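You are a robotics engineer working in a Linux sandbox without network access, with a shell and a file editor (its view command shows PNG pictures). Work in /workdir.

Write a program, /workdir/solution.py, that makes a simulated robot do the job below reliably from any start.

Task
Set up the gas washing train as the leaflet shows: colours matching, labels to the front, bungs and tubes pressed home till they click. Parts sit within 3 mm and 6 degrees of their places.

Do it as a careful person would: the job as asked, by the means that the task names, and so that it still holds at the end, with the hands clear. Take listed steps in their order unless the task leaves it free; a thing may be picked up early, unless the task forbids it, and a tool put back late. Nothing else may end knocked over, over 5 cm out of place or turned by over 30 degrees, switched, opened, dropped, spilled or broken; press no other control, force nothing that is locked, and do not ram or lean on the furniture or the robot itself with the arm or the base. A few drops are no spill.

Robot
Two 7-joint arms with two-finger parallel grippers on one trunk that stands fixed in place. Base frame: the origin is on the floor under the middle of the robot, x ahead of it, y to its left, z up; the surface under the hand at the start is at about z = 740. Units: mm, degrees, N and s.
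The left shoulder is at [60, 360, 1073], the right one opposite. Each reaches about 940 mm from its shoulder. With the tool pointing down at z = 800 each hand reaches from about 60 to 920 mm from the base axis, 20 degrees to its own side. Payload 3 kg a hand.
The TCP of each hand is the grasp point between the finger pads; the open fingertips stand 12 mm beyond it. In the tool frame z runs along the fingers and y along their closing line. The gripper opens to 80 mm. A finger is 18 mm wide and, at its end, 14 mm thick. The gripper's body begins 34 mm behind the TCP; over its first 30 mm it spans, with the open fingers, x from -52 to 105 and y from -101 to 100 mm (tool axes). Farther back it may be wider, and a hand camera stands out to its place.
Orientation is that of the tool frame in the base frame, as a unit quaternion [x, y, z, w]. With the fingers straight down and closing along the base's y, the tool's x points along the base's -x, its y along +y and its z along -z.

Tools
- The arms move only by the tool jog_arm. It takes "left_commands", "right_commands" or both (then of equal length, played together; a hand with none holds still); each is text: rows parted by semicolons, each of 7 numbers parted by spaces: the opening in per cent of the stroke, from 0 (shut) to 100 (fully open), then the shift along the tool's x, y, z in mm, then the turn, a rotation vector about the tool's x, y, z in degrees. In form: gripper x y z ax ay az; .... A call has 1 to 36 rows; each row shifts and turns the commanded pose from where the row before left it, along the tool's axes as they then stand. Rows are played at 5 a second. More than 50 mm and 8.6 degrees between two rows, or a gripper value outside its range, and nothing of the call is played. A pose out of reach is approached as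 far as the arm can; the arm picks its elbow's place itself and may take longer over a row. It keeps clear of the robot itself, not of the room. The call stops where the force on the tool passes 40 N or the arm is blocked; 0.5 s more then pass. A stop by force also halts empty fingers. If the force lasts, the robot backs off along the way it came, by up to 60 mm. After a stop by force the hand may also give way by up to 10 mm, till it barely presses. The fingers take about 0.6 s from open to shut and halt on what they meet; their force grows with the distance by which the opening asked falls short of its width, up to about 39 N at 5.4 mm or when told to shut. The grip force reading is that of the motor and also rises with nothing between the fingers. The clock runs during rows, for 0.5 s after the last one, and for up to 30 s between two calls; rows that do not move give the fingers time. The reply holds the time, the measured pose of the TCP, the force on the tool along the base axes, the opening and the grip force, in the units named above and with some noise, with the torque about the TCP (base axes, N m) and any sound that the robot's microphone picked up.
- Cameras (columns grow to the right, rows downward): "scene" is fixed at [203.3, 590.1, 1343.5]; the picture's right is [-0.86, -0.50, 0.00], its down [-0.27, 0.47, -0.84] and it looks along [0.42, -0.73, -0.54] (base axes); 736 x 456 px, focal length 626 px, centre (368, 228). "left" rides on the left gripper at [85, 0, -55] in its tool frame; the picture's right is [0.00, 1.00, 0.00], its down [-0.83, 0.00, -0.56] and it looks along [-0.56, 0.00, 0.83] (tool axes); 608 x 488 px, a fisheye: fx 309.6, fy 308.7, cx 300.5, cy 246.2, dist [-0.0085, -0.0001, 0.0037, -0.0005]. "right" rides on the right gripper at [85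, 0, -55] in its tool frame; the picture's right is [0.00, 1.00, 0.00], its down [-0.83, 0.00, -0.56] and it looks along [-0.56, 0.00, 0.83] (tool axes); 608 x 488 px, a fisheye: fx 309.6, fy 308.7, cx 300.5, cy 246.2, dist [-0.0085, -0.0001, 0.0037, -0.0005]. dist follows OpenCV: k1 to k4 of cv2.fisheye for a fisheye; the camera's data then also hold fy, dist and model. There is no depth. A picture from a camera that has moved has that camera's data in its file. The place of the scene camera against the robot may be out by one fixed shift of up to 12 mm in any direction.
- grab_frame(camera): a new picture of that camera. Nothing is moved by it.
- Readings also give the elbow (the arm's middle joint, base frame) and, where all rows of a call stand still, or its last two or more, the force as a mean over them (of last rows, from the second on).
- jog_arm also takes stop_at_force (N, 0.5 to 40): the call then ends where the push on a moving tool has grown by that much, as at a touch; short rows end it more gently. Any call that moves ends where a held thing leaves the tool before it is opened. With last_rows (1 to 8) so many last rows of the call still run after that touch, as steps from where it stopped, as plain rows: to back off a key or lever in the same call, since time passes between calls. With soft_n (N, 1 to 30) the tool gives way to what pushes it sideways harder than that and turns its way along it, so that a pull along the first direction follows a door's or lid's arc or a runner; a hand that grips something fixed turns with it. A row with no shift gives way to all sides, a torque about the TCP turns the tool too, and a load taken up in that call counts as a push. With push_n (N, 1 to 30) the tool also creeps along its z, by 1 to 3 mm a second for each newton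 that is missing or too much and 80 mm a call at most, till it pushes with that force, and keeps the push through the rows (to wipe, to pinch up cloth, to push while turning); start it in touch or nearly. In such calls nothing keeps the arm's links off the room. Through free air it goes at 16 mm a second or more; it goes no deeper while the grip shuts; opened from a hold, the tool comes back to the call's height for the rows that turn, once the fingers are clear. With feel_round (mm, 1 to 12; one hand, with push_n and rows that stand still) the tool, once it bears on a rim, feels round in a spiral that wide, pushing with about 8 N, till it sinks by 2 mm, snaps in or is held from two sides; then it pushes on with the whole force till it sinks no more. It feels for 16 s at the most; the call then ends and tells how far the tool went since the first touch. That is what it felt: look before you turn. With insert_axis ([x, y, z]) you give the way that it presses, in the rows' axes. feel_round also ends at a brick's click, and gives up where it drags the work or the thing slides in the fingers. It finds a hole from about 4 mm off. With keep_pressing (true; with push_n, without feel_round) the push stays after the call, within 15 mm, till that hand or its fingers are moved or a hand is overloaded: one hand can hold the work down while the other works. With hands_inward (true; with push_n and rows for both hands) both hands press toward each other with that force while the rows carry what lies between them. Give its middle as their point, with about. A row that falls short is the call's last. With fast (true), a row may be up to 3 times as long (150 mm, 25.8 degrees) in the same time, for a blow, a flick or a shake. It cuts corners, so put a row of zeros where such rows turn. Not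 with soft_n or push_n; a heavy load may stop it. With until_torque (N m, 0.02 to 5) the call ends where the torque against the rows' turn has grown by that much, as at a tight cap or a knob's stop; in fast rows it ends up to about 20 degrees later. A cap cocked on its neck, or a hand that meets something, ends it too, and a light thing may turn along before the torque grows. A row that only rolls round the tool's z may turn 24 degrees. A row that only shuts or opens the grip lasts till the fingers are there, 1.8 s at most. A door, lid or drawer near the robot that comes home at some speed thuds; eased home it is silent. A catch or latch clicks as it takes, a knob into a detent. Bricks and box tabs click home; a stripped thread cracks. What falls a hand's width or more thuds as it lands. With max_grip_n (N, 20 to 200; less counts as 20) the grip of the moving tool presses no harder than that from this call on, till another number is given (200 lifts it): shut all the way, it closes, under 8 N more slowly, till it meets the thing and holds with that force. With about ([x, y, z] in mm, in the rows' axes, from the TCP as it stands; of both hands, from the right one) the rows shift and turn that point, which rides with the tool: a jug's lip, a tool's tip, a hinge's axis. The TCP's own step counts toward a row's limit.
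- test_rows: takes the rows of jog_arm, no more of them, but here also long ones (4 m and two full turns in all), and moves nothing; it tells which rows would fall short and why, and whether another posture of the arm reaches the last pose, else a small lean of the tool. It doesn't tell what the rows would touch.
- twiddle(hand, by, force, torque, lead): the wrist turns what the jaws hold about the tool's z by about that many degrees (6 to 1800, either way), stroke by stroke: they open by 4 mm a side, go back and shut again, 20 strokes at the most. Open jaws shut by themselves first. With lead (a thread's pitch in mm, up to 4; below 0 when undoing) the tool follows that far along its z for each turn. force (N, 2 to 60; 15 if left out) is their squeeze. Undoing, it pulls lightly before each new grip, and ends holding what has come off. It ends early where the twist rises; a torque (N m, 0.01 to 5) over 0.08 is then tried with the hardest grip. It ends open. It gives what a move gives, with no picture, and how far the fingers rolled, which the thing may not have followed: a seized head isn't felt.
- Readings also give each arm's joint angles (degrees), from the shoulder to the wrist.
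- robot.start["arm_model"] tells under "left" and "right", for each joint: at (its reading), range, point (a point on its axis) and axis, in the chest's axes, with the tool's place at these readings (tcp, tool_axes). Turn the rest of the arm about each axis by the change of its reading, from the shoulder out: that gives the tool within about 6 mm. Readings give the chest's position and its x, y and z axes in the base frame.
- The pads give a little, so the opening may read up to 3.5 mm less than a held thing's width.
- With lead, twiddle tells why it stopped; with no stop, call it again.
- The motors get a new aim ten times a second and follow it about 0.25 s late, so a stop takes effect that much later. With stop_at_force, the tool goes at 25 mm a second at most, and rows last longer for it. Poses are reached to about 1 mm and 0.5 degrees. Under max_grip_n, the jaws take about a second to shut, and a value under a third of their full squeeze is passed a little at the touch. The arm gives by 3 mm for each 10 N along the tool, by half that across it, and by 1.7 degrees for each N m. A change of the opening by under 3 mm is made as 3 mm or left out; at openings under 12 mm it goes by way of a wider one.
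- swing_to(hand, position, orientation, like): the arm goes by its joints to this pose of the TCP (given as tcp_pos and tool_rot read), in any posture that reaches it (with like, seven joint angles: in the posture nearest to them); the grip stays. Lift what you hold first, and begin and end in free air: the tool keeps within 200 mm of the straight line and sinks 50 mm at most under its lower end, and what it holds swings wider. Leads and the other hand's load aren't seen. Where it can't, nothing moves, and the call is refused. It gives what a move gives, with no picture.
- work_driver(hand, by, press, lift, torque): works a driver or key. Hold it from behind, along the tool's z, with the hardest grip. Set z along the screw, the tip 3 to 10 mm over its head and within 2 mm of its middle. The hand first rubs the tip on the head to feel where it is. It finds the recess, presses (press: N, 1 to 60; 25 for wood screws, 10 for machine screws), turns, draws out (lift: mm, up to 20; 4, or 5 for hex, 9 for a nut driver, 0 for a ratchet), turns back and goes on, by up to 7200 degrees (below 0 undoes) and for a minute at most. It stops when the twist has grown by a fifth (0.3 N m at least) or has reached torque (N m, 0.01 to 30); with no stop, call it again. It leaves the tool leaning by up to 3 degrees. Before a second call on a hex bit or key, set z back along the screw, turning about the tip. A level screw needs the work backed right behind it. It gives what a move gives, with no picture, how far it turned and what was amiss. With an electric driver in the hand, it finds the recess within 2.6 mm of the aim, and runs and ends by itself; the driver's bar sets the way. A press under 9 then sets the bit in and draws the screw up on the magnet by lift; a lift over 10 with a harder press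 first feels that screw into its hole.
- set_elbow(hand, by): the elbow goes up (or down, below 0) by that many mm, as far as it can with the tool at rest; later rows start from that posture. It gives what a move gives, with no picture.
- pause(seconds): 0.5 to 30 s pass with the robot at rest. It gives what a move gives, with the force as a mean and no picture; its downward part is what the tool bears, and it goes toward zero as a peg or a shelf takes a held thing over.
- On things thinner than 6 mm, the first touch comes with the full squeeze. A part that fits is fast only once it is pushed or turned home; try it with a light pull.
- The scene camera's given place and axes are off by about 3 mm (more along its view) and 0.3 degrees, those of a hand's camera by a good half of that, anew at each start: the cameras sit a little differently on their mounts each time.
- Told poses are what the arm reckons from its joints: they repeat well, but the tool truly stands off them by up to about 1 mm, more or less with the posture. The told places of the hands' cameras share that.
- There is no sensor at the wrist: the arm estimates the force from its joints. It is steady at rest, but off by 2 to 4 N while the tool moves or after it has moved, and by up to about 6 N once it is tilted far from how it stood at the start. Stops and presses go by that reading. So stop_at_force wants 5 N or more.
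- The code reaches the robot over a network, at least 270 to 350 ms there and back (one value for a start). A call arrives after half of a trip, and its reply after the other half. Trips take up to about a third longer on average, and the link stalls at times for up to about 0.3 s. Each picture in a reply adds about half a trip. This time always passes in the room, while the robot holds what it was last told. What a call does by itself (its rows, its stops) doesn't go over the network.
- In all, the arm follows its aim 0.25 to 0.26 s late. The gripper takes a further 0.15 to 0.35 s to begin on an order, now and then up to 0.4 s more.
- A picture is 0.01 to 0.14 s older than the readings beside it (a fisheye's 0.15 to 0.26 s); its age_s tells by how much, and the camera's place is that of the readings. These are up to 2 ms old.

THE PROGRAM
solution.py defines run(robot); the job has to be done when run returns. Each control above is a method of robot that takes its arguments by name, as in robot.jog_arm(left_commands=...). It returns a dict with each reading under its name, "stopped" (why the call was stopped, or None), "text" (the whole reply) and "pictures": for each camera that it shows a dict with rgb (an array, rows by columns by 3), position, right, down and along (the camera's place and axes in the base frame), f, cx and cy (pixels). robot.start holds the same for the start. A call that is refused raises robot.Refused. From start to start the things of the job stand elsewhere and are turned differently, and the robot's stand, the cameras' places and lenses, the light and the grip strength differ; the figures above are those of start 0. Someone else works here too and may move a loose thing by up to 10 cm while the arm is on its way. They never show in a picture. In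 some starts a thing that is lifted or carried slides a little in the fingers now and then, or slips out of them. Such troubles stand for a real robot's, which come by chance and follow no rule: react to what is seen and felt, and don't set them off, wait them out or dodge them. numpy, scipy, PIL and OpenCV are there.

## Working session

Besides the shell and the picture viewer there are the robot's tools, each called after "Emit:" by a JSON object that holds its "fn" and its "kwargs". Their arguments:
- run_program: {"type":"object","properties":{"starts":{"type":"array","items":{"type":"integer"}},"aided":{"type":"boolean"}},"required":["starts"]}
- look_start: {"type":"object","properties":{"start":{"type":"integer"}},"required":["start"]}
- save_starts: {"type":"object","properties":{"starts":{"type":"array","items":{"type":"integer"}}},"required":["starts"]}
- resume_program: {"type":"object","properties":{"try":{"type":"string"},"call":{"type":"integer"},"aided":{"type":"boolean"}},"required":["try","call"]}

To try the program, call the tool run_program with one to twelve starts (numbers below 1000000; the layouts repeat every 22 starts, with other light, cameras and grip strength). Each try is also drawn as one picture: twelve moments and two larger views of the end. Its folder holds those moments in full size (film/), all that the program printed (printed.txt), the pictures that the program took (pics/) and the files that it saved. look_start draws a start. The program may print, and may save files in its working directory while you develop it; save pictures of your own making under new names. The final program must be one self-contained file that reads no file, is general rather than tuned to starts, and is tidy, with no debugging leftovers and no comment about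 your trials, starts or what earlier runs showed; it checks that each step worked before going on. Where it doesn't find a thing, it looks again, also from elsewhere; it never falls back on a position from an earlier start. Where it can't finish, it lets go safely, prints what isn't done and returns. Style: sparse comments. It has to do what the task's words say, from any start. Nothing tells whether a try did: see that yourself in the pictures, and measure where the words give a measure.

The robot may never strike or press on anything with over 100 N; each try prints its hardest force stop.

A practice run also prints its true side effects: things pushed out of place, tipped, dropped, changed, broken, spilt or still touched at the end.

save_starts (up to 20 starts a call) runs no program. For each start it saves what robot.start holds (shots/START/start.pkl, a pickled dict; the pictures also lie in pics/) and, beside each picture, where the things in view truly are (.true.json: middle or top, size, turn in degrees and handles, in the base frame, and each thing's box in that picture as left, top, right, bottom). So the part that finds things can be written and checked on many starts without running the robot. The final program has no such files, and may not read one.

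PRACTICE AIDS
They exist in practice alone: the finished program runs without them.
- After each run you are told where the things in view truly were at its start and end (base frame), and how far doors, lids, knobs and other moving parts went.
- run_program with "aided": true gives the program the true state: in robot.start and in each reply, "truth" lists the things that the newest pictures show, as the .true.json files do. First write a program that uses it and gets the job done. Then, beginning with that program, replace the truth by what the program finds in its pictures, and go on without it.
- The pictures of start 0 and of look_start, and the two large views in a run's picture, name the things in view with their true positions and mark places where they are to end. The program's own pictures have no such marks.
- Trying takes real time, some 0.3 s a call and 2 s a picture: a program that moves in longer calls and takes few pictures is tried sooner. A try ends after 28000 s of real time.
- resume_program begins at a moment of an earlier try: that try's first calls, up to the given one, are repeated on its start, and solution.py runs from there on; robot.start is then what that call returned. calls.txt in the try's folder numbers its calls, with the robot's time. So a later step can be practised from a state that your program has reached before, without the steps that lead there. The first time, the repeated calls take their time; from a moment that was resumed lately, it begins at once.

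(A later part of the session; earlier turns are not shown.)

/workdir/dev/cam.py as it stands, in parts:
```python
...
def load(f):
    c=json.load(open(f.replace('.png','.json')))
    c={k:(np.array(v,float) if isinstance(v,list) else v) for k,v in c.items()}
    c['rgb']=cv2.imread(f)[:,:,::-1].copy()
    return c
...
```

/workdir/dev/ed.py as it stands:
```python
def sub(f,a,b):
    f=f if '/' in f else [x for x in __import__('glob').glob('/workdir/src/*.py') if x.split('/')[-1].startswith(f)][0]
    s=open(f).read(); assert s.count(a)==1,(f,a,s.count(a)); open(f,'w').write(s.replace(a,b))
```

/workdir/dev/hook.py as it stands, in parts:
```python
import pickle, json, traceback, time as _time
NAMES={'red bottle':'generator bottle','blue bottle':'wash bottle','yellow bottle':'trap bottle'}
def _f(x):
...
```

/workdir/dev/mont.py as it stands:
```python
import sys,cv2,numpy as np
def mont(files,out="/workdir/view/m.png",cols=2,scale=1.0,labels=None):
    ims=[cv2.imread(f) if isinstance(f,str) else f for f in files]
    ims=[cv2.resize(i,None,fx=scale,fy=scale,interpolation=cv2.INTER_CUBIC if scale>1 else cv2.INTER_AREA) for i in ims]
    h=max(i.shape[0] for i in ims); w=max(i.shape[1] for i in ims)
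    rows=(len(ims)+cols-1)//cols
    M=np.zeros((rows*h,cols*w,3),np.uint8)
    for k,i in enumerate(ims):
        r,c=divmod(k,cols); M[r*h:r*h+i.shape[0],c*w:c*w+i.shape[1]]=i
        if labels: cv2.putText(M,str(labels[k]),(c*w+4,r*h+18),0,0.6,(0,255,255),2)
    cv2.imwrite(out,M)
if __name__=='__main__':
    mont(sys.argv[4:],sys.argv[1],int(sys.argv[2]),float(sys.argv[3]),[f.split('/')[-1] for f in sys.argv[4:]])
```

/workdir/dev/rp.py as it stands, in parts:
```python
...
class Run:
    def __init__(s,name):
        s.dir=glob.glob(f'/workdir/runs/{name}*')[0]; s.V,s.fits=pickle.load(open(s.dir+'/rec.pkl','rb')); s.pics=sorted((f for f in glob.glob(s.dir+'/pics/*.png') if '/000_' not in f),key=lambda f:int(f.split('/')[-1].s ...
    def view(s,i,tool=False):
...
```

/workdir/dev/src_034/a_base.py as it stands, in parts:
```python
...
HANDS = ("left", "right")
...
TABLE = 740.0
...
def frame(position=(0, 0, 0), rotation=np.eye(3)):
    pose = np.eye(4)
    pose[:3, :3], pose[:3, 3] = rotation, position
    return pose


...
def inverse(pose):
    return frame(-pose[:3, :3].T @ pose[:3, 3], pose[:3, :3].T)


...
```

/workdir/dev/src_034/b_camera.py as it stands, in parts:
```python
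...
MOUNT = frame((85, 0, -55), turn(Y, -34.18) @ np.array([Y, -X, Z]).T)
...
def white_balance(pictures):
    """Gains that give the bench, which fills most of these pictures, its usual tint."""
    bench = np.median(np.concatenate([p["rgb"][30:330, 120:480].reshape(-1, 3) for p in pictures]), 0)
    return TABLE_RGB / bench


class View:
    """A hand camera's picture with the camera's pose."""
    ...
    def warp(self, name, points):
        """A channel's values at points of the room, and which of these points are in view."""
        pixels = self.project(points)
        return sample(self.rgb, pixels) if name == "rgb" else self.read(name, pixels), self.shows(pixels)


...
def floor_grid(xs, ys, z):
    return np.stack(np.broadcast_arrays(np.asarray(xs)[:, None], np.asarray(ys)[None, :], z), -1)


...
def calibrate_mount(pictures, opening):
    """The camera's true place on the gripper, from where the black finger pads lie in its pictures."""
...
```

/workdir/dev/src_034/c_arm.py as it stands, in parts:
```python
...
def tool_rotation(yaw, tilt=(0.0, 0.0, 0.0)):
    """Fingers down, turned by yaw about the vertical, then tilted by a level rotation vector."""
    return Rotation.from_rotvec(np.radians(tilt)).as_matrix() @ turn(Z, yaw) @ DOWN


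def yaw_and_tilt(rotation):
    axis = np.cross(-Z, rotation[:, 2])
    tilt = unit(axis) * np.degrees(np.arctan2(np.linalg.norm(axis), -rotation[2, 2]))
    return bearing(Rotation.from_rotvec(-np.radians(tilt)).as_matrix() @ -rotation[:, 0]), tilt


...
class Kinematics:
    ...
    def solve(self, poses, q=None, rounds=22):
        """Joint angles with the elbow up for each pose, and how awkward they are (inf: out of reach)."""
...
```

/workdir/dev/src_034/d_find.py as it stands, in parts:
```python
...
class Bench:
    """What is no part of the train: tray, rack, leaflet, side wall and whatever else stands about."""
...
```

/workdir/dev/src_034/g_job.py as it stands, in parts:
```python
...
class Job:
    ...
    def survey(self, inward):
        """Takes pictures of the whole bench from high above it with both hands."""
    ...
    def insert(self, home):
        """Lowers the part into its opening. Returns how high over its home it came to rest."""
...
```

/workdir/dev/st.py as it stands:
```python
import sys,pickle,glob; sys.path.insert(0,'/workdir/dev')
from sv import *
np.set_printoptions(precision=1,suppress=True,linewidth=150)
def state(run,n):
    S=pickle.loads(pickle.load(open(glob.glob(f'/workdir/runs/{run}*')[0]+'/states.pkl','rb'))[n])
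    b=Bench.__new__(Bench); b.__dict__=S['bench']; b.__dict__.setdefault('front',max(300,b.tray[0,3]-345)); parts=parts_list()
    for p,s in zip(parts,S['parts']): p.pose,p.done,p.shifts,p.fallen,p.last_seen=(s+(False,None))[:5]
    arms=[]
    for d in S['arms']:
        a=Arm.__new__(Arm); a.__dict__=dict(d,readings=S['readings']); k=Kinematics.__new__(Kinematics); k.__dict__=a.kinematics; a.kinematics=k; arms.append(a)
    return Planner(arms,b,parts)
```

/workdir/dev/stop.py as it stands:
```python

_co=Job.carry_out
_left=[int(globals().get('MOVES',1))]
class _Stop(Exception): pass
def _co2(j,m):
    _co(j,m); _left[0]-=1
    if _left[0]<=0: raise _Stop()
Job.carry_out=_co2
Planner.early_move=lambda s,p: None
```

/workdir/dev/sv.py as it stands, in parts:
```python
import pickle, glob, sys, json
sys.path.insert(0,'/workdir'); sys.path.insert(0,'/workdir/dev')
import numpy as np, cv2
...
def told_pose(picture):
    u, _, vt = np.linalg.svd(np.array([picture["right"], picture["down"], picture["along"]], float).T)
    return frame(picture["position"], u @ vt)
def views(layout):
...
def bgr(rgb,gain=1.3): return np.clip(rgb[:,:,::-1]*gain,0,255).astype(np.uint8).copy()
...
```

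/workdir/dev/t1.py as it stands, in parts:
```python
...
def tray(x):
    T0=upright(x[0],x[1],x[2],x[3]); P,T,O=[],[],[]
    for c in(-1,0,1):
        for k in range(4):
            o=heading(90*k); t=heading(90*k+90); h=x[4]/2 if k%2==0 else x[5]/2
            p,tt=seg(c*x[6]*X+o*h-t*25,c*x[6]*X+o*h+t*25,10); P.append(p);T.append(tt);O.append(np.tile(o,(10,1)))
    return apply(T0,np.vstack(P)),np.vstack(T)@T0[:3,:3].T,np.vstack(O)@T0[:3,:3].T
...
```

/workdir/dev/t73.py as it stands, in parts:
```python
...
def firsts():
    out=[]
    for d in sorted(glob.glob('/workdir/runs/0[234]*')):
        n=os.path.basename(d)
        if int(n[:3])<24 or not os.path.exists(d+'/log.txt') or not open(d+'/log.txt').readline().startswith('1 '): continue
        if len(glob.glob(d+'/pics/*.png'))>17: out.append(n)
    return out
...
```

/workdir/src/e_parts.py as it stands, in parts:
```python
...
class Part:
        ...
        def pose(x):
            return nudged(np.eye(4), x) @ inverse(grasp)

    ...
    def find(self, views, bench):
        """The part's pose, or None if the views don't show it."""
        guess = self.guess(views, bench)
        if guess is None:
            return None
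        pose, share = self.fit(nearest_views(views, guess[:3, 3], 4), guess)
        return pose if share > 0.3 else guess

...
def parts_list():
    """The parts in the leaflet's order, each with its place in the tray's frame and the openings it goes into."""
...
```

```bash
cd /workdir && sed -n 1175,1443p solution.py
```

```text
    def guess(self, views, bench):
        grid = search_grid(3.0, TABLE + 26)
        score, x, y, _ = match(mosaic(views, self.colour, grid), grid, patch(19, 19, 19, 12), 33)[0]
        return upright(x, y, TABLE + 26, 0) if score > 0.35 else None

    def outlines(self, pose, view, holes=(0, 11)):
        eye = apply(inverse(pose), view.eye)
        lines = [circle((0, 0, 0), 19.6, -1, 32, eye)] + [bore(x * X, eye) for x in holes]
        return [(self.colour + "ness", 0.03, placed(np.concatenate(lines, 1), pose))]

    def held_outlines(self, pose, view):
        """The rubber is squashed along the fingers' closing line."""
        squash = max(37.3 - view.opening, 0) / 39
        squashed = frame(pose[:3, 3], np.diag(1 - squash * np.array([0.25, 1, 0])) @ pose[:3, :3])
        eye = apply(inverse(pose), view.eye)
        holes = np.concatenate([bore(x * X, eye) for x in (0, 11)], 1)
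        return [(self.colour + " fill", 0.03, placed(rod_outline(-26 * Z, 0 * Z, 16.7, 19.6, eye, 10), squashed)),
                ("light", 0.03, placed(holes, squashed))]

    def fit(self, views, pose):
        pose, _ = fit_level(views, lambda p, view: self.outlines(p, view, ()), pose, reaches=(10, 5))
        yaws = np.arange(0, 360, 3.0)
        spots = np.array([11 * heading(a) for a in yaws])[:, None] + rings((0, 2), count=6)
        hole = yaws[mosaic(views, self.colour + "ness", apply(pose, spots)).mean(1).argmin()]
        return fit_level(views, self.outlines, pose @ upright(0, 0, 0, hole), reaches=(3, 2))


class Tube(Part):
    """A glass part, whose tip goes into the last of its seats first."""
    entered, leeway = 20, 1.7

    def resting(self):
        return max(self.lies, key=lambda lie: lie[2, :3] @ self.pose[2, :3])

    def tip_outlines(self, pose, view, top, with_end):
        """The glass tip in front of the bung, whose pose is top. Its middle is clear: only the walls show its end."""
        eye, tip = apply(inverse(pose), view.eye), self.tip + 2.5 * Z  # the last bit tapers and doesn't show
        sides = rod_outline(tip, tip + 28 * Z, 3, 3, eye, 10)[:, :20] * np.array([1, 1, -1])[:, None, None]
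        near = bearing(eye - tip)
        ends = [(tip + 3 * heading(near + a), heading(near + 90), -Z) for a in (-60, -54, -48, 48, 54, 60)]
        outline = placed(np.concatenate([sides, np.stack(ends, 1)], 1) if with_end else sides, pose)
        points, eye = apply(inverse(top), outline[0]), apply(inverse(top), view.eye)
        behind = eye + (points - eye) * eye[2] / (eye[2] - points[:, 2:])
        return [(self.seats[-1][0].colour, np.where(Bung.bare(behind, 1.5), 0.03, np.inf), outline)]


class Link(Tube):
    """Origin in the middle of its sleeve; the long leg hangs at +x."""
    rods = [((-24, 0, 0), (24, 0, 0), 5.9)] + [((x, 0, -30), (x, 0, -24), 5) for x in (39.5, -39.5)]
    solids = [solid((0, 0, 0), (6, 6, 42.5), 6, turn(Y, 90)), solid((39.5, 0, -54), (4, 4, 54), 4),
              solid((-39.5, 0, -30), (4, 4, 30), 4)]
    catches, hover, lift, tip, entered = (78, 30), 96, 93, (39.5, 0, -108), 34
    firm, crown, play = 30, [(x, 0, 6) for x in (0, 15, -15, 15)], (1.5, 0.15, 1.5, 4, 4, 0.7)
    grips = [Grip(0 * Z, X, 6, 25, (2, 10), 30, 0)]
    grips += [Grip((x, 0, -27), Z, 5, 3, (2, 10), 14, 2) for x in (39.5, -39.5)]
    grips += [Grip((39.5, 0, z), Z, 3, 10, (2, 11), 14, 1 - z / 30) for z in (-50, -63, -76, -89, -100)]
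    lies = [lying(6, 88.4, spin) for spin in (90, -90)]
    anchor, twins = 0 * Z, [np.eye(3), turn(Z, 180)]
    marks = [("", 0.6, rings((-21, 3), (0, 3), (21, 3), count=4) @ turn(Y, 90)),
             ("", -0.5, rings((-28, 3), (-18, 9), (0, 9), (18, 9), (28, 3), count=4) @ turn(Y, 90)),
             ("", 0.5, lattice((-42.5, -36.5, 36.5, 42.5), (0,), (-28.5, -25.5))),
             ("glint", 0.4, lattice((39.5,), (0,), range(-102, -40, 6))),
             ("glint", -0.4, lattice((32, 47), (0,), range(-102, -40, 12)))]

    def grasps(self, fitting):
        """With the camera on the short leg's side, the hand has to lean aside for it to see the long one."""
        for yaw, pitch, roll in itertools.product((180, 0), (0, -15, 15, -30, 30), range(-40, 41, 10)):
            pose = hold((0, 0, 0), yaw, pitch, roll)
            if yaw or abs(roll) >= 20:
                yield shifted(pose, -2 * pose[:3, 2]), 12, abs(pitch) / 12 + abs(roll) / 20 + 0.7 * (yaw == 0)
        for yaw, pitch in itertools.product((90, -90), (-48, -54)) if lean(self.pose) > 45 else ():
            yield lying_hold((39.5, 0, -25), 5.2, yaw, pitch), 10, 2 + 2 * (not fitting)

    def swivelled(self, grasps, share=1.0):
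        """Held by the long leg's collar, the link is turned about that till the leg is near the fingers' line."""
        slant = np.degrees(np.arcsin(grasps[:, 1, 2]))
        angles = share * (27 * np.sign(slant) - slant) * (np.abs(grasps[:, 0, 1]) > 0.95)
        collar = np.array([39.5, 0, -27])
        return np.reshape([frame(collar, turn(X, a)) @ frame(-collar) for a in angles], (-1, 4, 4)) @ grasps

    def homes(self, home):
        """A fallen link is first hung into its seat by the long leg alone, and then taken anew by its sleeve."""
        return raised(self.turned(home, range(0, 360, 20)), 37) if self.fallen else home[None]

    def guess(self, views, bench):
        if all(seat.done for seat, _ in self.seats):
            hanging = self.turned(self.home(bench.tray), range(0, 360, 3))
            hanging = np.vstack([raised(hanging, height) for height in range(1, 34, 4)])
            scores = self.likeness(nearest_views(views, hanging[0, :3, 3], 5), hanging)
            if scores.max() > 0.5:
                return hanging[scores.argmax()]
        grid = search_grid(2.0, TABLE + 116)
        score, x, y, yaw = match(mosaic(views, self.colour, grid), grid, patch(24, 6), 38, np.arange(-130, -50, 4.0))[0]
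        return upright(x, y, TABLE + 116, yaw) if score > 0.3 else None

    def refit(self, views):
        """A link that hangs by one leg, higher than in the rack, may lean."""
        pose, share = self.fit(views, self.pose)
        if pose[2, 3] < TABLE + 125:
            return pose, share
        x, share = fit_outline(views, lambda x, view: self.outlines(nudged(pose, x), view),
                               np.zeros(6), np.array([1, 1, 2, 0.7, 0.7, 1]), (6, 3, 2))
        return nudged(pose, x), share


class DryingTube(Tube):
    """Origin under its collar."""
    rods, round = (((0, 0, 0), (0, 0, 6), 5.2),), True
    solids = [solid((0, 0, 4.5), (4, 4, 34.5), 4), solid((0, 0, 56.5), (9, 9, 17.5), 9)]
    catches, hover, lift, tip = (30,), 74, 45, (0, 0, -30)
    crown, play = [(0, 0, 74)], (1, 0.2, 0.5, 2, 4, 2)
    grips = [Grip(57 * Z, Z, 8.6, 17, (2, 10), 65, 0), Grip(3 * Z, Z, 5, 3, (2, 10), 45, 3),
             Grip(-18 * Z, Z, 3, 12, (2, 10), 30, 4)]
    rolls, lies = True, [lying(8.6, 90)]
    anchor, twins = 57 * Z, [np.eye(3), turn(X, 180)]
    marks = [("pale", 0.9, rings((44, 5), (57, 5), (71, 5), count=6)), ("pale", 0.3, rings((3, 3), count=4)),
             ("pale", -0.9, rings((3, 10), (22, 8), (44, 13), (57, 13), (71, 13), (79, 5), count=6)),
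             ("glint", 0.3, lattice((0,), (0,), range(-26, 36, 5))),
             ("glint", -0.3, rings((-20, 8), (-8, 8), (20, 8), count=4))]

    def grasps(self, fitting):
        for yaw, pitch in itertools.product(range(0, 360, 30), (0, -15, 15, -30, 30, -45, 45)):
            yield hold(59 * Z, yaw, pitch), 17.5, abs(pitch) / 15
        for yaw, pitch in itertools.product(range(0, 360, 30), (-45, -51)):
            yield lying_hold(58 * Z, 8.6, yaw, pitch), 17.5, 4

    def guess(self, views, bench):
        feet = apply(bench.rack, np.arange(-160, 160, 1.0)[:, None] * X + 86 * Z)

        def around(name, height, radius):
            return mosaic(views, name, feet[:, None] + rings((height, radius))).mean(1)

        score = (around("white", 5, 3.5) - around("white", 0, 10)) * around("white", 72, 4)
        return frame(feet[score.argmax()], bench.rack[:3, :3]) if score.max() > 0.1 else None

    def held_outlines(self, pose, view):
        eye = apply(inverse(pose), view.eye) - 6 * Z
        near_rim = placed(circle(6 * Z, 5.2, -1, 20, eye)[:, np.r_[-4:4]], pose)
        return [("whiteness", 0.02, self.outlines(pose, view)[0][2]),
                ("whiteness", 0.02 if unit(eye)[2] > 0.4 else np.inf, near_rim)]

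    def fit_held(self, views, grasp, more):
        """The collar's upper and lower rim are easily mixed up, so the fit starts from several slants."""
        starts = [nudged(grasp, (0, 0, 0, 0, pitch, 0)) for pitch in (0, -3, 3)]
        fits = [self.adjust_grasp(views, start, more, (5, 3, 2)) for start in starts]
        return max(fits + [super().fit_held(views, grasp, more)], key=lambda fit: fit[1] - gap(fit[0], grasp)[1] / 100)

    def fit(self, views, pose):
        return fit_level(views, self.outlines, pose, (10, 10, 0.01), (5, 3, 2))


class Funnel(Tube):
    """Origin under its collar; the bulb lies along z."""
    rods, round = (((0, 0, 0), (0, 0, 6), 5.2),), True
    solids = [solid((0, 0, -16), (3, 3, 62), 3), solid((0, 0, 3), (5.2, 5.2, 3), 5.2),
              solid((0, 0, 50), (10, 10, 4), 10), solid((0, 0, 65), (15.5, 15.5, 12), 15.5)]
    catches, hover, tip = (78,), 122, (0, 0, -78)
    crown, play = [(0, 0, 77)], (2, 0.3, 2, 3, 3, 3)
    grips = [Grip(62 * Z, Z, 15.5, 11, (2, 9.5), 62, 0), Grip(3 * Z, Z, 5, 3, (2, 10), 14, 2)]
    grips += [Grip(z * Z, Z, 3, 10, (2, 11), 14, 2 - z / 25) for z in (-25, -45, -60)]
    rolls, lies = True, [lying(10.1, 85)]
    anchor, twins = 3 * Z, [np.eye(3), turn(X, 180)]
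    marks = [("", 0.6, rings((1.5, 3), (4.5, 3), count=4)), ("", -0.6, rings((-5, 3), (3, 10), (11, 3), count=4)),
             ("glint", 0.7, lattice((0,), (0,), np.r_[-74:-6:6, 12:44:6])),
             ("glint", -0.7, rings((-65, 8), (-45, 8), (-25, 8), (25, 8), count=4)),
             ("foreign", 0.4, rings((58, 11), (72, 12), count=6)),
             ("foreign", -0.4, rings((58, 22), (84, 12), count=6))]

    def grasps(self, fitting):
        """It is held by the bulb so that the hand's camera sees the tip."""
        for roll, pitch in itertools.product((0, -5, 5), (42, 38)):
            rotation = turn(Y, -85) @ turn(X, roll) @ DOWN @ turn(Y, pitch)
            cost = abs(roll) / 7 + (43 - pitch) / 4 + 2 * (not fitting)
            yield frame(62 * Z, rotation) @ frame(-(2 + abs(roll) / 1.4) * Z), 31, cost

    def guess(self, views, bench):
        return self.by_collar(views)

    def by_collar(self, views, near=None):
        spots = []
        for z in TABLE + np.arange(9, 36, 8.0):
            grid = search_grid(2.5, z, near)
            peaks = match(mosaic(views, "red", grid), grid, patch(5, 5, 5, 9), 15, count=5)
            spots += [(score, x, y, z) for score, x, y, _ in peaks if score > 0.1]
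        collars = []
        for _, *spot in sorted(spots, reverse=True):
            if len(collars) < 4 and all(np.linalg.norm(spot - c) > 25 for c in collars):
                collars.append(np.array(spot))
        score, pose = max((self.along_stem(nearest_views(views, c, 6), c) for c in collars),
                          key=lambda found: found[0], default=(0, None))
        return pose if score > 0.22 else None

    def along_stem(self, views, collar):
        """Looks for the pale stem through a red spot and for the bulb at its end. Returns a score and the pose."""
        span = np.arange(-7, 7.1, 1.0)
        cloud = collar + np.stack(np.meshgrid(span, span, span), -1).reshape(-1, 3)
        redness = mosaic(views, "red", cloud)
        collar = np.average(cloud, 0, np.maximum(redness - 0.7 * redness.max(), 0) + 1e-9)
        axes = np.array([np.cos(p) * heading(a) + np.sin(p) * Z
                         for a in np.arange(0, 360, 2.0) for p in np.radians(np.arange(-19, 24, 3.0))])
        sides = unit(np.cross(Z, axes))

        def glint(along, across):
            return mosaic(views, "glint", collar + np.asarray(along)[:, None, None] * axes + across * sides).mean(0)

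        stem, bulb = np.r_[np.arange(-78, -8, 6.0), np.arange(9, 42, 6.0)], np.arange(52, 72, 6.0)
        score = glint(stem, 0) - (glint(stem, -8) + glint(stem, 8)) / 2
        score += sum(glint(bulb, k) - glint(-bulb, k) for k in (-11, -7, 7, 11)) / 8
        sunk = TABLE - collar[2] + np.maximum(15.5 - 62 * axes[:, 2], 3 + 81 * axes[:, 2])
        score -= 0.04 * np.maximum(sunk - 2, 0)
        ways = [np.argmax(score - 9 * (k * axes @ axes[score.argmax()] < 0.85)) for k in (1, -1)]
        poses = np.array([frame(collar - 3 * axis, pointing(axis)) for axis in axes[ways]])
        return score.max() * redness.max(), poses[np.argmax(score[ways] + self.likeness(views, poses))]

    def outlines(self, pose, view):
        eye = apply(inverse(pose), view.eye)
        stem = [rod_outline(a * Z, b * Z, 2.3, 2.3, eye, n)[:, :2 * n] for a, b, n in ((-84, 2, 14), (6, 46, 6))]
        return super().outlines(pose, view) + [("pallor", 0.006, placed(np.concatenate(stem, 1), pose))]

    def refit(self, views):
        guess = self.by_collar(views, self.pose[:3, 3]) if len(views) == 2 else None
        return self.fit(views, self.pose if guess is None else guess)

    def fit(self, views, pose):
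        x, share = fit_outline(views, lambda x, view: self.outlines(nudged(pose, np.r_[x, 0]), view),
                               np.zeros(5), np.array([2, 3, 3, 2, 1]), (5, 3, 2))
        pose = nudged(pose, np.r_[x, 0])
        aloft = apply(pose, [62 * Z, self.tip])[:, 2] - TABLE - (15.5, 3)
        if aloft.max() < 6:
            flat = upright(*pose[:2, 3], TABLE, bearing(pose[:, 2])) @ self.lies[0]
            return fit_level(views, self.outlines, flat, (2, 2, 1), (3, 2))
        height = max(pose[2, 3] - TABLE, 10.1)
        slope = np.clip(pose[2, 2], (15.5 - height) / 62, (height - 3) / 78)  # neither end sinks into the bench
        axis = np.sqrt(1 - slope ** 2) * heading(bearing(pose[:, 2])) + slope * Z
        return frame((*pose[:2, 3], TABLE + height), pointing(axis)), share


class Rack(Part):
    """The tubing rack, which may be slid out of the way for a while. Origin under its middle."""
    solids = [solid((0, 0, 2.5), (171, 31, 2.5)), solid((0, 0, 75), (169, 12, 11)),
              solid((-164, 0, 40), (5, 12, 40)), solid((164, 0, 40), (5, 12, 40))]
    anchor, lift = 86 * Z, 0

    def __init__(self, pose):
        super().__init__("tubing rack", "wood", None)
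        self.pose = pose

    def grasps(self, fitting):
        for x, yaw, pitch in itertools.product(range(-150, 151, 15), (0, 180), (0, -15, 15, -30, 30)):
            yield hold((x, 0, 82), yaw, pitch), 24, abs(x) / 100 + abs(pitch) / 12

    def outlines(self, pose, view):
        return rack_outlines(pose, view)

    def refit(self, views):
        return fit_level(views, self.outlines, self.pose, (2, 2, 1), (4, 2))[0], 1.0


def parts_list():
    """The parts in the leaflet's order, each with its place in the tray's frame and the openings it goes into."""
    bottles = [Bottle(c + " bottle", c, frame((x, 0, 6))) for c, x in zip(COLOURS, (-90, 0, 90))]
    red, blue, yellow = [Bung(b.colour + " bung", b.colour, raised(b.place, 98), [(b, 0)]) for b in bottles]
    return bottles + [red, blue, yellow,
                      Link("blue link tube", "blue", frame((-39.5, 0, 134)), [(red, 11), (blue, 0)]),
                      Link("yellow link tube", "yellow", frame((50.5, 0, 134)), [(blue, 11), (yellow, 0)]),
                      Funnel("thistle funnel", "red", frame((-90, 0, 104)), [(red, 0)]),
                      DryingTube("drying tube", "white", frame((101, 0, 104)), [(yellow, 11)])]
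```

```bash
cd /workdir && export OMP_NUM_THREADS=1 OPENBLAS_NUM_THREADS=1 && cat > dev/raw.py <<'EOF'
import sys,glob,json; sys.path.insert(0,'/workdir/dev')
from sv import *
np.set_printoptions(precision=1,suppress=True,linewidth=150)
class Raw:
    def __init__(s,name):
        s.dir=glob.glob(f'/workdir/runs/{name}*')[0]
        s.files=sorted((f for f in glob.glob(s.dir+'/pics/*.png') if '/000_' not in f),key=lambda f:int(f.split('/')[-1].split('_')[0]))
        s.cal={}
        for h in HANDS:
            ps=[s.pic(i) for i,f in enumerate(s.files) if h in f.split('/')[-1]][:3]
            s.cal[h]=calibrate_mount(ps,80.),white_balance(ps[:2])
    def pic(s,i):
        d=json.load(open(s.files[i][:-3]+'json')); d['rgb']=cv2.imread(s.files[i])[:,:,::-1]; return d
    def view(s,i):
        h='left' if 'left' in s.files[i].split('/')[-1] else 'right'; p=s.pic(i); m,b=s.cal[h]
        v=View(p,told_pose(p)@inverse(MOUNT)@m,80.,b,h,m); v.mount=m; return v
def top(views,z=TABLE,x=(180,1000),y=(-620,620),step=1.5):
    g=floor_grid(np.arange(x[1],x[0],-step),np.arange(y[1],y[0],-step),z); tot=0;w=0
    for v in views:
        val,seen=v.warp('rgb',g); sh=(seen*(300/np.maximum(np.linalg.norm(g-v.eye,axis=-1),200))**3)[...,None]; tot=tot+sh*val; w=w+sh
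    im=bgr(tot/(w+1e-6))
    for X_ in range(200,x[1],100): cv2.putText(im,str(X_),(2,int((x[1]-X_)/step)),0,0.45,(0,255,255),1); cv2.line(im,(30,int((x[1]-X_)/step)),(45,int((x[1]-X_)/step)),(0,255,255))
    for Y_ in range(-600,601,100): cv2.putText(im,str(Y_),(int((y[1]-Y_)/step),12),0,0.45,(0,255,255),1)
    return im
EOF
cat > dev/t81.py <<'EOF'
from raw import *
r=Raw('037_start191')
for i,f in enumerate(r.files[:70]):
    v=r.view(i); t=v.pose@inverse(v.mount)
    if abs(t[2,3]-990)>3: print(i,f.split('/')[-1],t[:3,3],round(yaw_and_tilt(t[:3,:3])[0]))
V=[r.view(i) for i in range(16,30)]
b=Bench(V); print('front',b.front,'wall',b.wall,b.tray[:3,3])
mont([top(V),top(V,TABLE+81)],cols=1)
EOF
cd dev && python3 t81.py
```

```text
14 048_right.png [ 384.4 -232.2  871.7] -32
15 050_right.png [ 424.8 -168.8  871.5] -32
30 098_right.png [ 325.4 -108.7  837. ] -56
31 100_right.png [ 262.1 -152.2  836.4] -56
46 147_left.png [ 269.6 -131.   836.7] -115
47 149_left.png [ 321.2 -155.5  836.9] -115
62 199_right.png [ 351.3 -181.8  835.5] 91
63 201_right.png [ 275.2 -180.3  836.3] 91
front 300.0 wall -588.0 [585.4   9.2 740. ]
```

View /workdir/view/m.png

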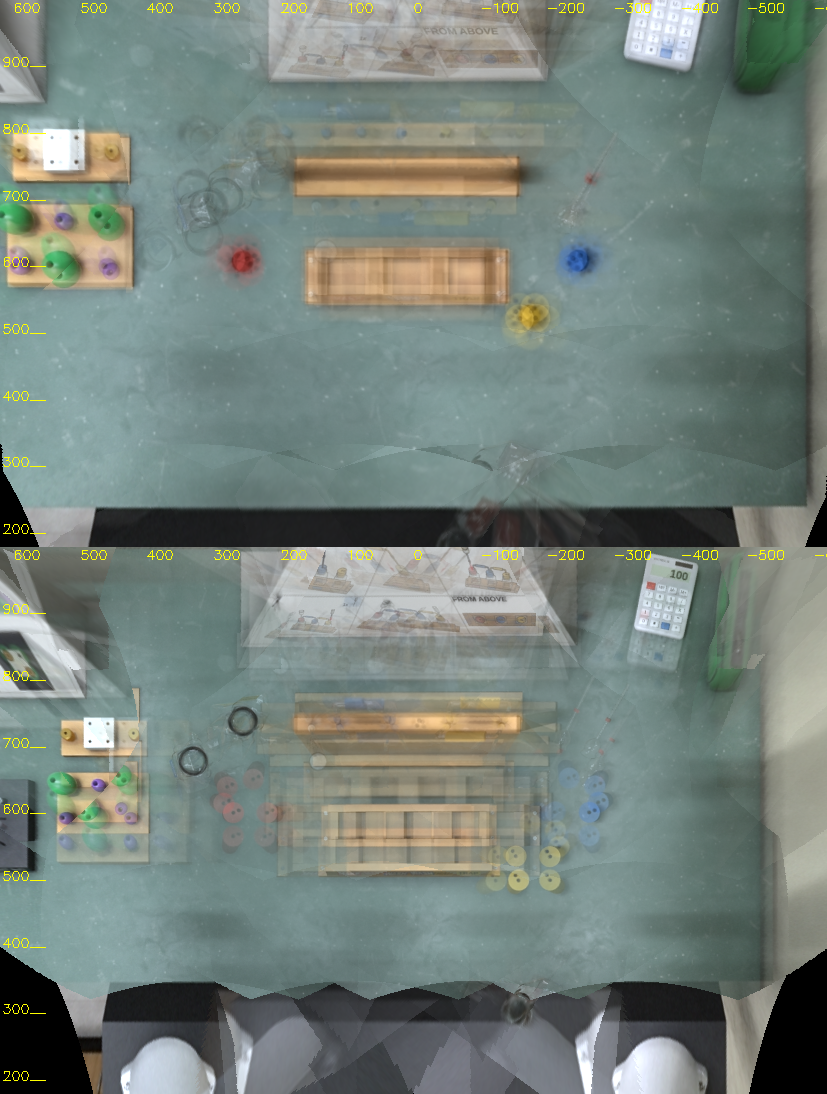

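```bash
cd /workdir && export OMP_NUM_THREADS=1 OPENBLAS_NUM_THREADS=1 && cp -r src dev/src_037 && cat > dev/t82.py <<'EOF'
from st import *
import json
pts=[]
for L in range(22):
    st,out,truth=survey(L)
    for f in glob.glob(f'/workdir/shots/{L}/pics/*.true.json'):
        for t in json.load(open(f))['things']: truth.setdefault(t['name'],t)
    for n,t in truth.items():
        if 'bottle' in n or 'bung' in n or 'funnel' in n:
            c=t['centre'] if 'centre' in t else t['middle']
            if c[0]<470 or abs(c[1])>340 or c[0]>830: print(L,n,np.round(c))
P=state('035_start167',sorted(pickle.load(open(glob.glob('/workdir/runs/035_start167*')[0]+'/states.pkl','rb')))[0])
for arm in P.arms:
    print(arm.name,arm.kinematics.low,arm.kinematics.high)
    for x,y,yaw in [(480,330,0),(435,285,0),(400,300,0),(400,100,0),(365,100,0),(370,130,-90),(370,200,-90),(370,300,-90),(400,300,-90),(355,255,-90),(380,100,-90),(335,55,-90),(380,100,-30),(380,100,30),(380,100,60)]:
        q,c=arm.kinematics.solve([frame((x,arm.side*y,990),tool_rotation(arm.side*yaw))]); print(x,y,yaw,q[0],c)
EOF
cd dev && python3 t82.py
```

```text
1 generator bottle [867. -29. 782.]
3 wash bottle [709. 351. 782.]
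5 generator bottle [ 846. -272.  782.]
7 generator bottle [ 540. -425.  782.]
8 trap bottle [436. 230. 782.]
9 wash bottle [561. 413. 782.]
12 wash bottle [438. 206. 782.]
13 generator bottle [463. -67. 782.]
14 wash bottle [437. 231. 782.]
14 trap bottle [466. 127. 782.]
15 generator bottle [ 399. -197.  782.]
16 wash bottle [864. 249. 782.]
16 thistle funnel [873. -60. 749.]
17 wash bottle [684. 412. 782.]
17 trap bottle [469. 150. 782.]
17 thistle funnel [859.  87. 752.]
18 generator bottle [454.  34. 782.]
18 wash bottle [676. 385. 782.]
19 generator bottle [ 506. -388.  782.]
19 thistle funnel [428. -37. 749.]
20 wash bottle [767. 366. 782.]
20 trap bottle [876. 211. 782.]
21 wash bottle [723. 353. 782.]
21 trap bottle [577. 379. 782.]
left [-159.  -94. -159.   30. -159.    6. -204.] [159.  94. 159. 169. 159. 174. 114.]
480 330 0 [  4.1 -15.2   0.  148.4  -0.   46.8   4.1] [0.]
435 285 0 [ 11.3 -22.3   0.  155.   -0.   47.3  11.3] [0.1]
400 300 0 [ 10.  -29.8   0.  161.1  -0.   48.7  10. ] [0.4]
400 100 0 [ 37.4 -14.    0.  147.2  -0.   46.8  37.4] [0.]
365 100 0 [ 40.4 -18.9   0.  151.9  -0.   46.9  40.4] [0.]
370 130 -90 [ 36.6 -21.6   0.  154.4  -0.   47.2 -53.5] [0.1]
370 200 -90 [ 27.3 -29.1   0.  160.5  -0.   48.5 -62.7] [0.4]
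370 300 -90 [ 10.9 -36.5   0.  165.8  -0.   50.7 -79.1] [0.7]
400 300 -90 [ 10.  -29.8   0.  161.1  -0.   48.7 -80. ] [0.4]
355 255 -90 [ 19.6 -37.1   0.  166.2  -0.   50.9 -70.4] [0.8]
380 100 -90 [ 39.1 -16.8   0.  149.9  -0.   46.8 -50.9] [0.]
335 55 -90 [ 47.9 -17.1   0.  150.2  -0.   46.8 -42.1] [0.]
380 100 -30 [ 39.1 -16.8   0.  149.9  -0.   46.8   9.1] [0.]
380 100 30 [ 39.1 -16.8   0.  149.9  -0.   46.8  69.1] [0.]
380 100 60 [ 39.1 -16.8   0.  149.9  -0.   46.8  99.1] [0.]
right [-159.  -94. -159.   30. -159.    6. -204.] [159.  94. 159. 169. 159. 174. 114.]
480 330 0 [  4.1 -15.2  -0.  148.4  -0.   46.8   4.1] [0.]
435 285 0 [ 11.3 -22.3  -0.  155.   -0.   47.3  11.3] [0.1]
400 300 0 [ 10.  -29.9  -0.  161.1  -0.   48.8  10. ] [0.4]
400 100 0 [ 37.4 -14.   -0.  147.2  -0.   46.8  37.4] [0.]
365 100 0 [ 40.4 -18.9  -0.  151.9  -0.   47.   40.5] [0.]
370 130 -90 [ 36.6 -21.6  -0.  154.4  -0.   47.2 -53.4] [0.1]
370 200 -90 [ 27.3 -29.1  -0.  160.5  -0.   48.6 -62.7] [0.4]
370 300 -90 [ 10.9 -36.5  -0.  165.8  -0.   50.8 -79. ] [0.7]
400 300 -90 [ 10.  -29.9  -0.  161.1  -0.   48.8 -80. ] [0.4]
355 255 -90 [ 19.6 -37.2  -0.  166.2  -0.   51.  -70.4] [0.8]
380 100 -90 [ 39.1 -16.8  -0.  149.9  -0.   46.9 -50.9] [0.]
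335 55 -90 [ 47.9 -17.1  -0.  150.2  -0.   46.9 -42. ] [0.]
380 100 -30 [ 39.1 -16.8  -0.  149.9  -0.   46.9   9.1] [0.]
380 100 30 [ 39.1 -16.8  -0.  149.9  -0.   46.9  69.1] [0.]
380 100 60 [ 39.1 -16.8  -0.  149.9  -0.   46.8  99.1] [0.]
```

```bash
cd /workdir && export OMP_NUM_THREADS=1 OPENBLAS_NUM_THREADS=1 && PYTHONPATH=dev python3 - <<'EOF'
from ed import sub
import glob
print(glob.glob('/workdir/src/*'))
sub('e', "floor_grid(np.arange(330, 1000, step), np.arange(-520, 480, step), z)", "floor_grid(np.arange(270, 1000, step), np.arange(-556, 540, step), z)")
sub('g', """SURVEY = ((480, 330, 0), (480, 90, 0), (660, 70, 0), (660, 330, 0), (790, 290, -80), (780, 110, -130), (600, 330, -125))
""", """SURVEY = ((480, 330, 0), (480, 90, 0), (660, 70, 0), (660, 330, 0), (790, 290, -80), (780, 110, -130), (600, 330, -125),
          (365, 100, 0), (400, 290, 0))
""")
EOF
cat > dev/t83.py <<'EOF'
import sys
from sv import *
np.set_printoptions(precision=1,suppress=True,linewidth=150)
N={'red bottle':'generator bottle','blue bottle':'wash bottle','yellow bottle':'trap bottle'}
for L in map(int,sys.argv[1:]):
    V,truth=views(L); b=Bench(V); out=[]
    for p in parts_list():
        pose=p.find(V,b); t=truth.get(N.get(p.name,p.name))
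        c=np.array(t['centre'] if 'centre' in t else t['middle'])
        out.append('None' if pose is None else f'{np.linalg.norm((pose[:3,3]-c)[:2]):.0f}')
    print(L,b.front,b.wall,*out,flush=True)
EOF
cd dev && (python3 t83.py 0 1 2 3 4 5 6 7 8 9 10 > /tmp/a.txt & python3 t83.py 11 12 13 14 15 16 17 18 19 20 21 > /tmp/b.txt; wait); cat /tmp/a.txt /tmp/b.txt
```

```text
['/workdir/src/g_job.py', '/workdir/src/b_camera.py', '/workdir/src/c_arm.py', '/workdir/src/e_parts.py', '/workdir/src/d_find.py', '/workdir/src/a_base.py', '/workdir/src/f_plan.py']
0 300.0 -636.0 1 0 0 3 1 1 2 1 1 1
1 300.0 -588.0 1 1 1 0 1 1 1 0 1 0
2 339.0 -537.0 1 1 1 2 0 0 2 0 1 2
3 300.0 -540.0 2 1 1 1 1 1 1 1 0 1
4 300.0 -588.0 0 1 1 2 1 1 1 0 1 2
5 339.0 -588.0 0 1 1 0 0 1 1 1 2 1
6 300.0 -537.0 0 2 1 2 0 1 1 1 1 0
7 300.0 -591.0 1 1 1 1 0 0 0 0 1 1
8 300.0 -591.0 1 1 1 1 1 1 2 2 1 1
9 336.0 -540.0 1 1 1 2 1 1 3 0 1 2
10 300.0 -591.0 1 1 1 1 1 1 1 1 1 1
11 300.0 -591.0 1 0 1 1 1 0 1 1 1 0
12 300.0 -588.0 0 1 1 1 0 1 1 1 2 2
13 300.0 -543.0 1 1 2 2 2 0 1 1 1 0
14 300.0 -540.0 1 0 1 0 0 0 2 1 1 1
15 300.0 -588.0 1 1 1 0 1 1 0 1 1 2
16 300.0 -540.0 1 2 2 1 0 0 2 1 1 1
17 300.0 -540.0 0 1 1 1 1 1 2 1 1 1
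18 300.0 -537.0 0 2 1 2 2 1 2 1 1 4
19 300.0 -639.0 1 1 2 1 1 1 1 1 2 1
20 300.0 -540.0 0 2 2 1 2 1 2 1 1 1
21 300.0 -543.0 1 1 1 1 1 1 2 1 2 1
```

```bash
cd /workdir && ./build dev/hook.py && wc -l solution.py
```

```text
2441 solution.py
2441 solution.py
```

Emit:
{"fn": "run_program", "kwargs": {"starts": [191,192]}}

```text
start 191: the program ran to its end; ended at 1189 s after 560 calls; force stops 0; side effects: none; picture: runs/038_start191/film.png
truly, at the start (base frame, mm): generator bottle middle [399.0, -197.0, 782.0], turned -121.0 degrees; wash bottle middle [680.0, 332.0, 782.0], turned -162.0 degrees; trap bottle middle [740.0, 257.0, 782.0], turned 97.0 degrees; red bung middle [609.0, 258.0, 753.0], turned -65.0 degrees; blue bung middle [609.0, -247.0, 753.0], turned -68.0 degrees; yellow bung middle [526.0, -174.0, 753.0], turned 32.0 degrees; blue link tube middle [735.0, 75.0, 805.0], turned -90.0 degrees; yellow link tube middle [735.0, -94.0, 805.0], turned -90.0 degrees; thistle funnel middle [733.0, -268.0, 750.0], turned -29.0 degrees; drying tube middle [735.0, 155.0, 848.0], turned -90.0 degrees; tubing rack middle [735.0, 10.0, 783.0], turned -90.0 degrees; sodium ball middle [599.0, 450.0, 763.0], turned -90.0 degrees
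truly, at the end (base frame, mm): generator bottle middle [585.0, 101.0, 788.0], turned -90.0 degrees; wash bottle middle [586.0, 11.0, 788.0], turned -90.0 degrees; trap bottle middle [586.0, -80.0, 788.0], turned -90.0 degrees; red bung middle [585.0, 101.0, 831.0], turned -91.0 degrees; blue bung middle [586.0, 11.0, 831.0], turned -89.0 degrees; yellow bung middle [586.0, -80.0, 831.0], turned -90.0 degrees; blue link tube middle [585.0, 50.0, 823.0], turned -89.0 degrees; yellow link tube middle [586.0, -40.0, 823.0], turned -90.0 degrees; thistle funnel middle [585.0, 101.0, 844.0], turned -39.0 degrees; drying tube middle [586.0, -91.0, 866.0], turned 150.0 degrees; sodium ball middle [599.0, 450.0, 763.0], turned -90.0 degrees; chloride ball middle [599.0, 510.0, 772.0], turned -90.0 degrees; chloride ball middle [661.0, 450.0, 772.0], turned -90.0 degrees; peg board middle [630.0, 510.0, 751.0], turned -90.0 degrees; sodium ball middle [599.0, 570.0, 763.0], turned -90.0 degrees; sodium ball middle [661.0, 510.0, 763.0], turned -90.0 degrees
the yellow bottle slipped out: looking again.
the red bung slid in the fingers: looking again.

start 192: the program ran to its end; ended at 976 s after 455 calls; force stops 0; side effects: none; picture: runs/038_start192/film.png
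truly, at the start (base frame, mm): generator bottle middle [542.0, 137.0, 782.0], turned -146.0 degrees; wash bottle middle [864.0, 249.0, 782.0], turned -72.0 degrees; trap bottle middle [518.0, 280.0, 782.0], turned -179.0 degrees; red bung middle [700.0, 156.0, 753.0], turned -85.0 degrees; blue bung middle [590.0, -208.0, 753.0], turned 73.0 degrees; yellow bung middle [609.0, -113.0, 753.0], turned -126.0 degrees; blue link tube middle [778.0, 129.0, 805.0], turned -88.0 degrees; yellow link tube middle [783.0, -40.0, 805.0], turned -88.0 degrees; thistle funnel middle [873.0, -60.0, 749.0], turned 163.0 degrees; drying tube middle [775.0, 210.0, 848.0], turned -88.0 degrees; sodium ball middle [649.0, 500.0, 763.0], turned -90.0 degrees; chloride ball middle [711.0, 500.0, 772.0], turned -90.0 degrees
truly, at the end (base frame, mm): generator bottle middle [635.0, 150.0, 788.0], turned -90.0 degrees; wash bottle middle [636.0, 60.0, 788.0], turned -90.0 degrees; trap bottle middle [636.0, -30.0, 788.0], turned -90.0 degrees; red bung middle [635.0, 150.0, 831.0], turned -90.0 degrees; blue bung middle [636.0, 60.0, 831.0], turned -89.0 degrees; yellow bung middle [636.0, -30.0, 831.0], turned -89.0 degrees; blue link tube middle [635.0, 100.0, 823.0], turned -89.0 degrees; yellow link tube middle [636.0, 10.0, 823.0], turned -90.0 degrees; thistle funnel middle [635.0, 150.0, 844.0], turned -75.0 degrees; drying tube middle [636.0, -41.0, 866.0], turned -104.0 degrees; sodium ball middle [649.0, 500.0, 763.0], turned -90.0 degrees; chloride ball middle [649.0, 560.0, 772.0], turned -90.0 degrees
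```

```bash
cd /workdir && cat dev/again.py | head -20; ./build dev/hook.py dev/stop.py; ./lg 038_start191 1 62 170 | tail -32
```

```text
import sys,os,time; sys.path.insert(0,'/workdir/dev')
from rp import *
from st import state
from t12 import desc
def again(run,name,k=0,fresh=False):
    """planner after the k-th search that follows the drop of this part, replayed from the recorded survey"""
    d=glob.glob(f'/workdir/runs/{run}*')[0]; f=f"/workdir/dev/cache/a{run}{name.replace(' ','')}{k}.pkl"
    L=open(d+'/log.txt').read().split('\n'); i=[i for i,l in enumerate(L) if l.split(' ',1)[-1].startswith('DROP '+name)][0]; n=int(L[i].split()[0][1:])
    S=pickle.load(open(d+'/states.pkl','rb')); r=Run(run); sv=[s for s in surveys(r) if r.V[s[0]]['pic']['n']>n][k]
    P=state(run,max(m for m in S if m<=r.V[sv[0]]['pic']['n'])); part=[p for p in P.parts if p.name==name][0]
    if fresh or not os.path.exists(f):
        j=Job.__new__(Job); j.arms,j.parts,j.bench=P.arms,P.parts,P.bench; j.survey=lambda inward:[r.view(i) for i in sv]
        part.last_seen=np.array([float(x) for x in L[i].split('[')[1].split()[:3]]); j.search()
        pickle.dump(({a:b for a,b in j.bench.__dict__.items() if a not in('grid','covered')},[(p.pose,p.fallen) for p in P.parts]),open(f,'wb'))
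    P.bench.__dict__,ps=pickle.load(open(f,'rb')); P.bench.__dict__.setdefault('front',max(300,P.bench.tray[0,3]-345)); P.fixed=P.bench.solids(); P.rack=Rack(P.bench.rack)
    for p,(q,fl) in zip(P.parts,ps): p.pose,p.fallen=q,fl
    P.run,P.sv=r,sv
    return P,part
def clr(so,tools,w,groups=slice(None)):
    o=np.zeros(len(tools))
2450 solution.py
23 jog l  p[440.2,349.7,1100.4] w80.0 F[-0.6,-1.0,-0.4]  
24 jog r  p[479.2,-330.0,990.3] w80.0 F[-0.4,0.2,2.0]  
26 jog r  p[480.2,-89.4,989.5] w80.0 F[-1.6,-0.4,1.3]  
28 jog r  p[660.6,-70.1,989.7] w80.0 F[-1.7,1.0,1.2]  
30 jog r  p[660.3,-330.1,989.5] w80.0 F[-0.6,0.3,0.8]  
32 jog r  p[790.2,-290.3,989.2] w80.0 F[-1.7,-0.5,1.9]  
34 jog r  p[779.7,-109.8,989.3] w80.0 F[-0.8,0.4,0.2]  
36 jog r  p[600.7,-329.5,989.4] w80.0 F[-0.5,0.5,0.0]  
38 jog r  p[453.7,-186.0,989.0] w80.0 F[0.9,0.6,0.5]  
39 swi r  p[453.5,-185.5,989.6] w80.0 F[-1.1,0.8,1.5]  
40 jog r  p[364.3,-100.8,989.8] w80.0 F[0.0,0.7,0.1]  
42 jog r  p[400.3,-289.4,990.4] w80.0 F[-0.8,-0.1,0.7]  
44 jog r  p[439.7,-349.7,1100.4] w80.0 F[-1.2,0.2,-1.2]  
#44 search rbo. bbo. ybo. rbu. bbu. ybu. bli. yli. tfu. dtu.
#44 === MOVE red bottle right fit 1.74 tool [401.8 -200.0 797.0 y147.7 l165.0] to [589.0 99.5 803.0 y-179.8 l165.0] cpu62
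45 jog r  p[384.0,-233.5,870.3] w80.0 F[0.5,1.0,0.9]  
47 jog r  p[424.3,-168.6,871.5] w80.0 F[-0.5,0.7,1.2]  
#48 refit red bottle 2 [398.1 -197.2 740.0 y-121.3 l0.0] 0.80 0.94 
49 jog r  p[424.5,-169.2,870.6] w66.1 F[-0.3,1.1,1.4]  
50 jog r  p[408.3,-202.5,871.0] w66.1 F[0.6,0.9,0.2]  
51 jog r stop=12 p[408.0,-203.3,821.1] w66.1 F[0.1,2.0,2.5]  
#52 refit red bottle 3 [398.2 -197.0 740.0 y-121.1 l0.0] 0.77 0.96 
53 jog r stop=9 p[402.2,-199.6,796.6] w66.1 F[-0.6,1.7,0.9]  
54 jog r  p[402.3,-200.0,796.5] w49.9 F[-0.6,1.8,1.0]  
55 jog r stop=14 p[402.4,-200.1,829.4] w49.9 F[0.9,0.5,-2.4]  
56 jog r  p[470.9,-105.0,828.9] w49.9 F[-1.1,-0.3,-2.2]  
57 jog r  p[538.7,-9.6,828.9] w49.9 F[-1.6,0.3,0.0]  
58 jog r  p[590.0,60.7,829.1] w49.9 F[-0.1,-0.2,-1.3]  
60 jog r  p[589.0,138.0,829.3] w49.9 F[-0.7,-0.5,-0.3]  
#61 held red bottle 2 [0.0,-0.1,-0.0,0.1,-0.4,-0.1] tip [-0.3,-0.1,-0.1] 1.00
#61 home red bottle [584.4 100.2 746.0 y-89.8 l0.0] vs tray [-0.3,0.7]
62 jog r  p[589.2,100.5,831.3] w49.9 F[-0.9,1.0,-0.4]  
```

Emit:
{"fn": "resume_program", "kwargs": {"try": "runs/037_start191", "call": 42}}

```text
start 191: the program ran to its end; ended at 241 s after 74 calls; force stops 0; side effects: none; picture: runs/039_start191/film.png
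truly, at the start (base frame, mm): generator bottle middle [399.0, -197.0, 782.0], turned -121.0 degrees; wash bottle middle [680.0, 332.0, 782.0], turned -162.0 degrees; trap bottle middle [740.0, 257.0, 782.0], turned 97.0 degrees; red bung middle [609.0, 258.0, 753.0], turned -65.0 degrees; blue bung middle [609.0, -247.0, 753.0], turned -68.0 degrees; yellow bung middle [526.0, -174.0, 753.0], turned 32.0 degrees; blue link tube middle [735.0, 75.0, 805.0], turned -90.0 degrees; yellow link tube middle [735.0, -94.0, 805.0], turned -90.0 degrees; thistle funnel middle [733.0, -268.0, 750.0], turned -29.0 degrees; drying tube middle [735.0, 155.0, 848.0], turned -90.0 degrees; tubing rack middle [735.0, 10.0, 783.0], turned -90.0 degrees; sodium ball middle [599.0, 450.0, 763.0], turned -90.0 degrees
truly, at the end (base frame, mm): generator bottle middle [586.0, 101.0, 788.0], turned -90.0 degrees; wash bottle middle [680.0, 332.0, 782.0], turned -162.0 degrees; trap bottle middle [740.0, 257.0, 782.0], turned 97.0 degrees; red bung middle [609.0, 258.0, 753.0], turned -65.0 degrees; blue bung middle [609.0, -247.0, 753.0], turned -68.0 degrees; yellow bung middle [526.0, -174.0, 753.0], turned 32.0 degrees; blue link tube middle [735.0, 75.0, 805.0], turned -90.0 degrees; yellow link tube middle [735.0, -94.0, 805.0], turned -90.0 degrees; thistle funnel middle [733.0, -268.0, 750.0], turned -29.0 degrees; drying tube middle [735.0, 155.0, 848.0], turned -90.0 degrees; tubing rack middle [735.0, 10.0, 783.0], turned -90.0 degrees; sodium ball middle [599.0, 450.0, 763.0], turned -90.0 degrees; chloride ball middle [661.0, 450.0, 772.0], turned -90.0 degrees; leaflet middle [974.0, 10.0, 873.0], turned -90.0 degrees; thumb nut middle [760.0, 446.0, 755.0], turned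 90.0 degrees; chloride ball middle [599.0, 510.0, 772.0], turned -90.0 degrees
Can't go on: _Stop()
```

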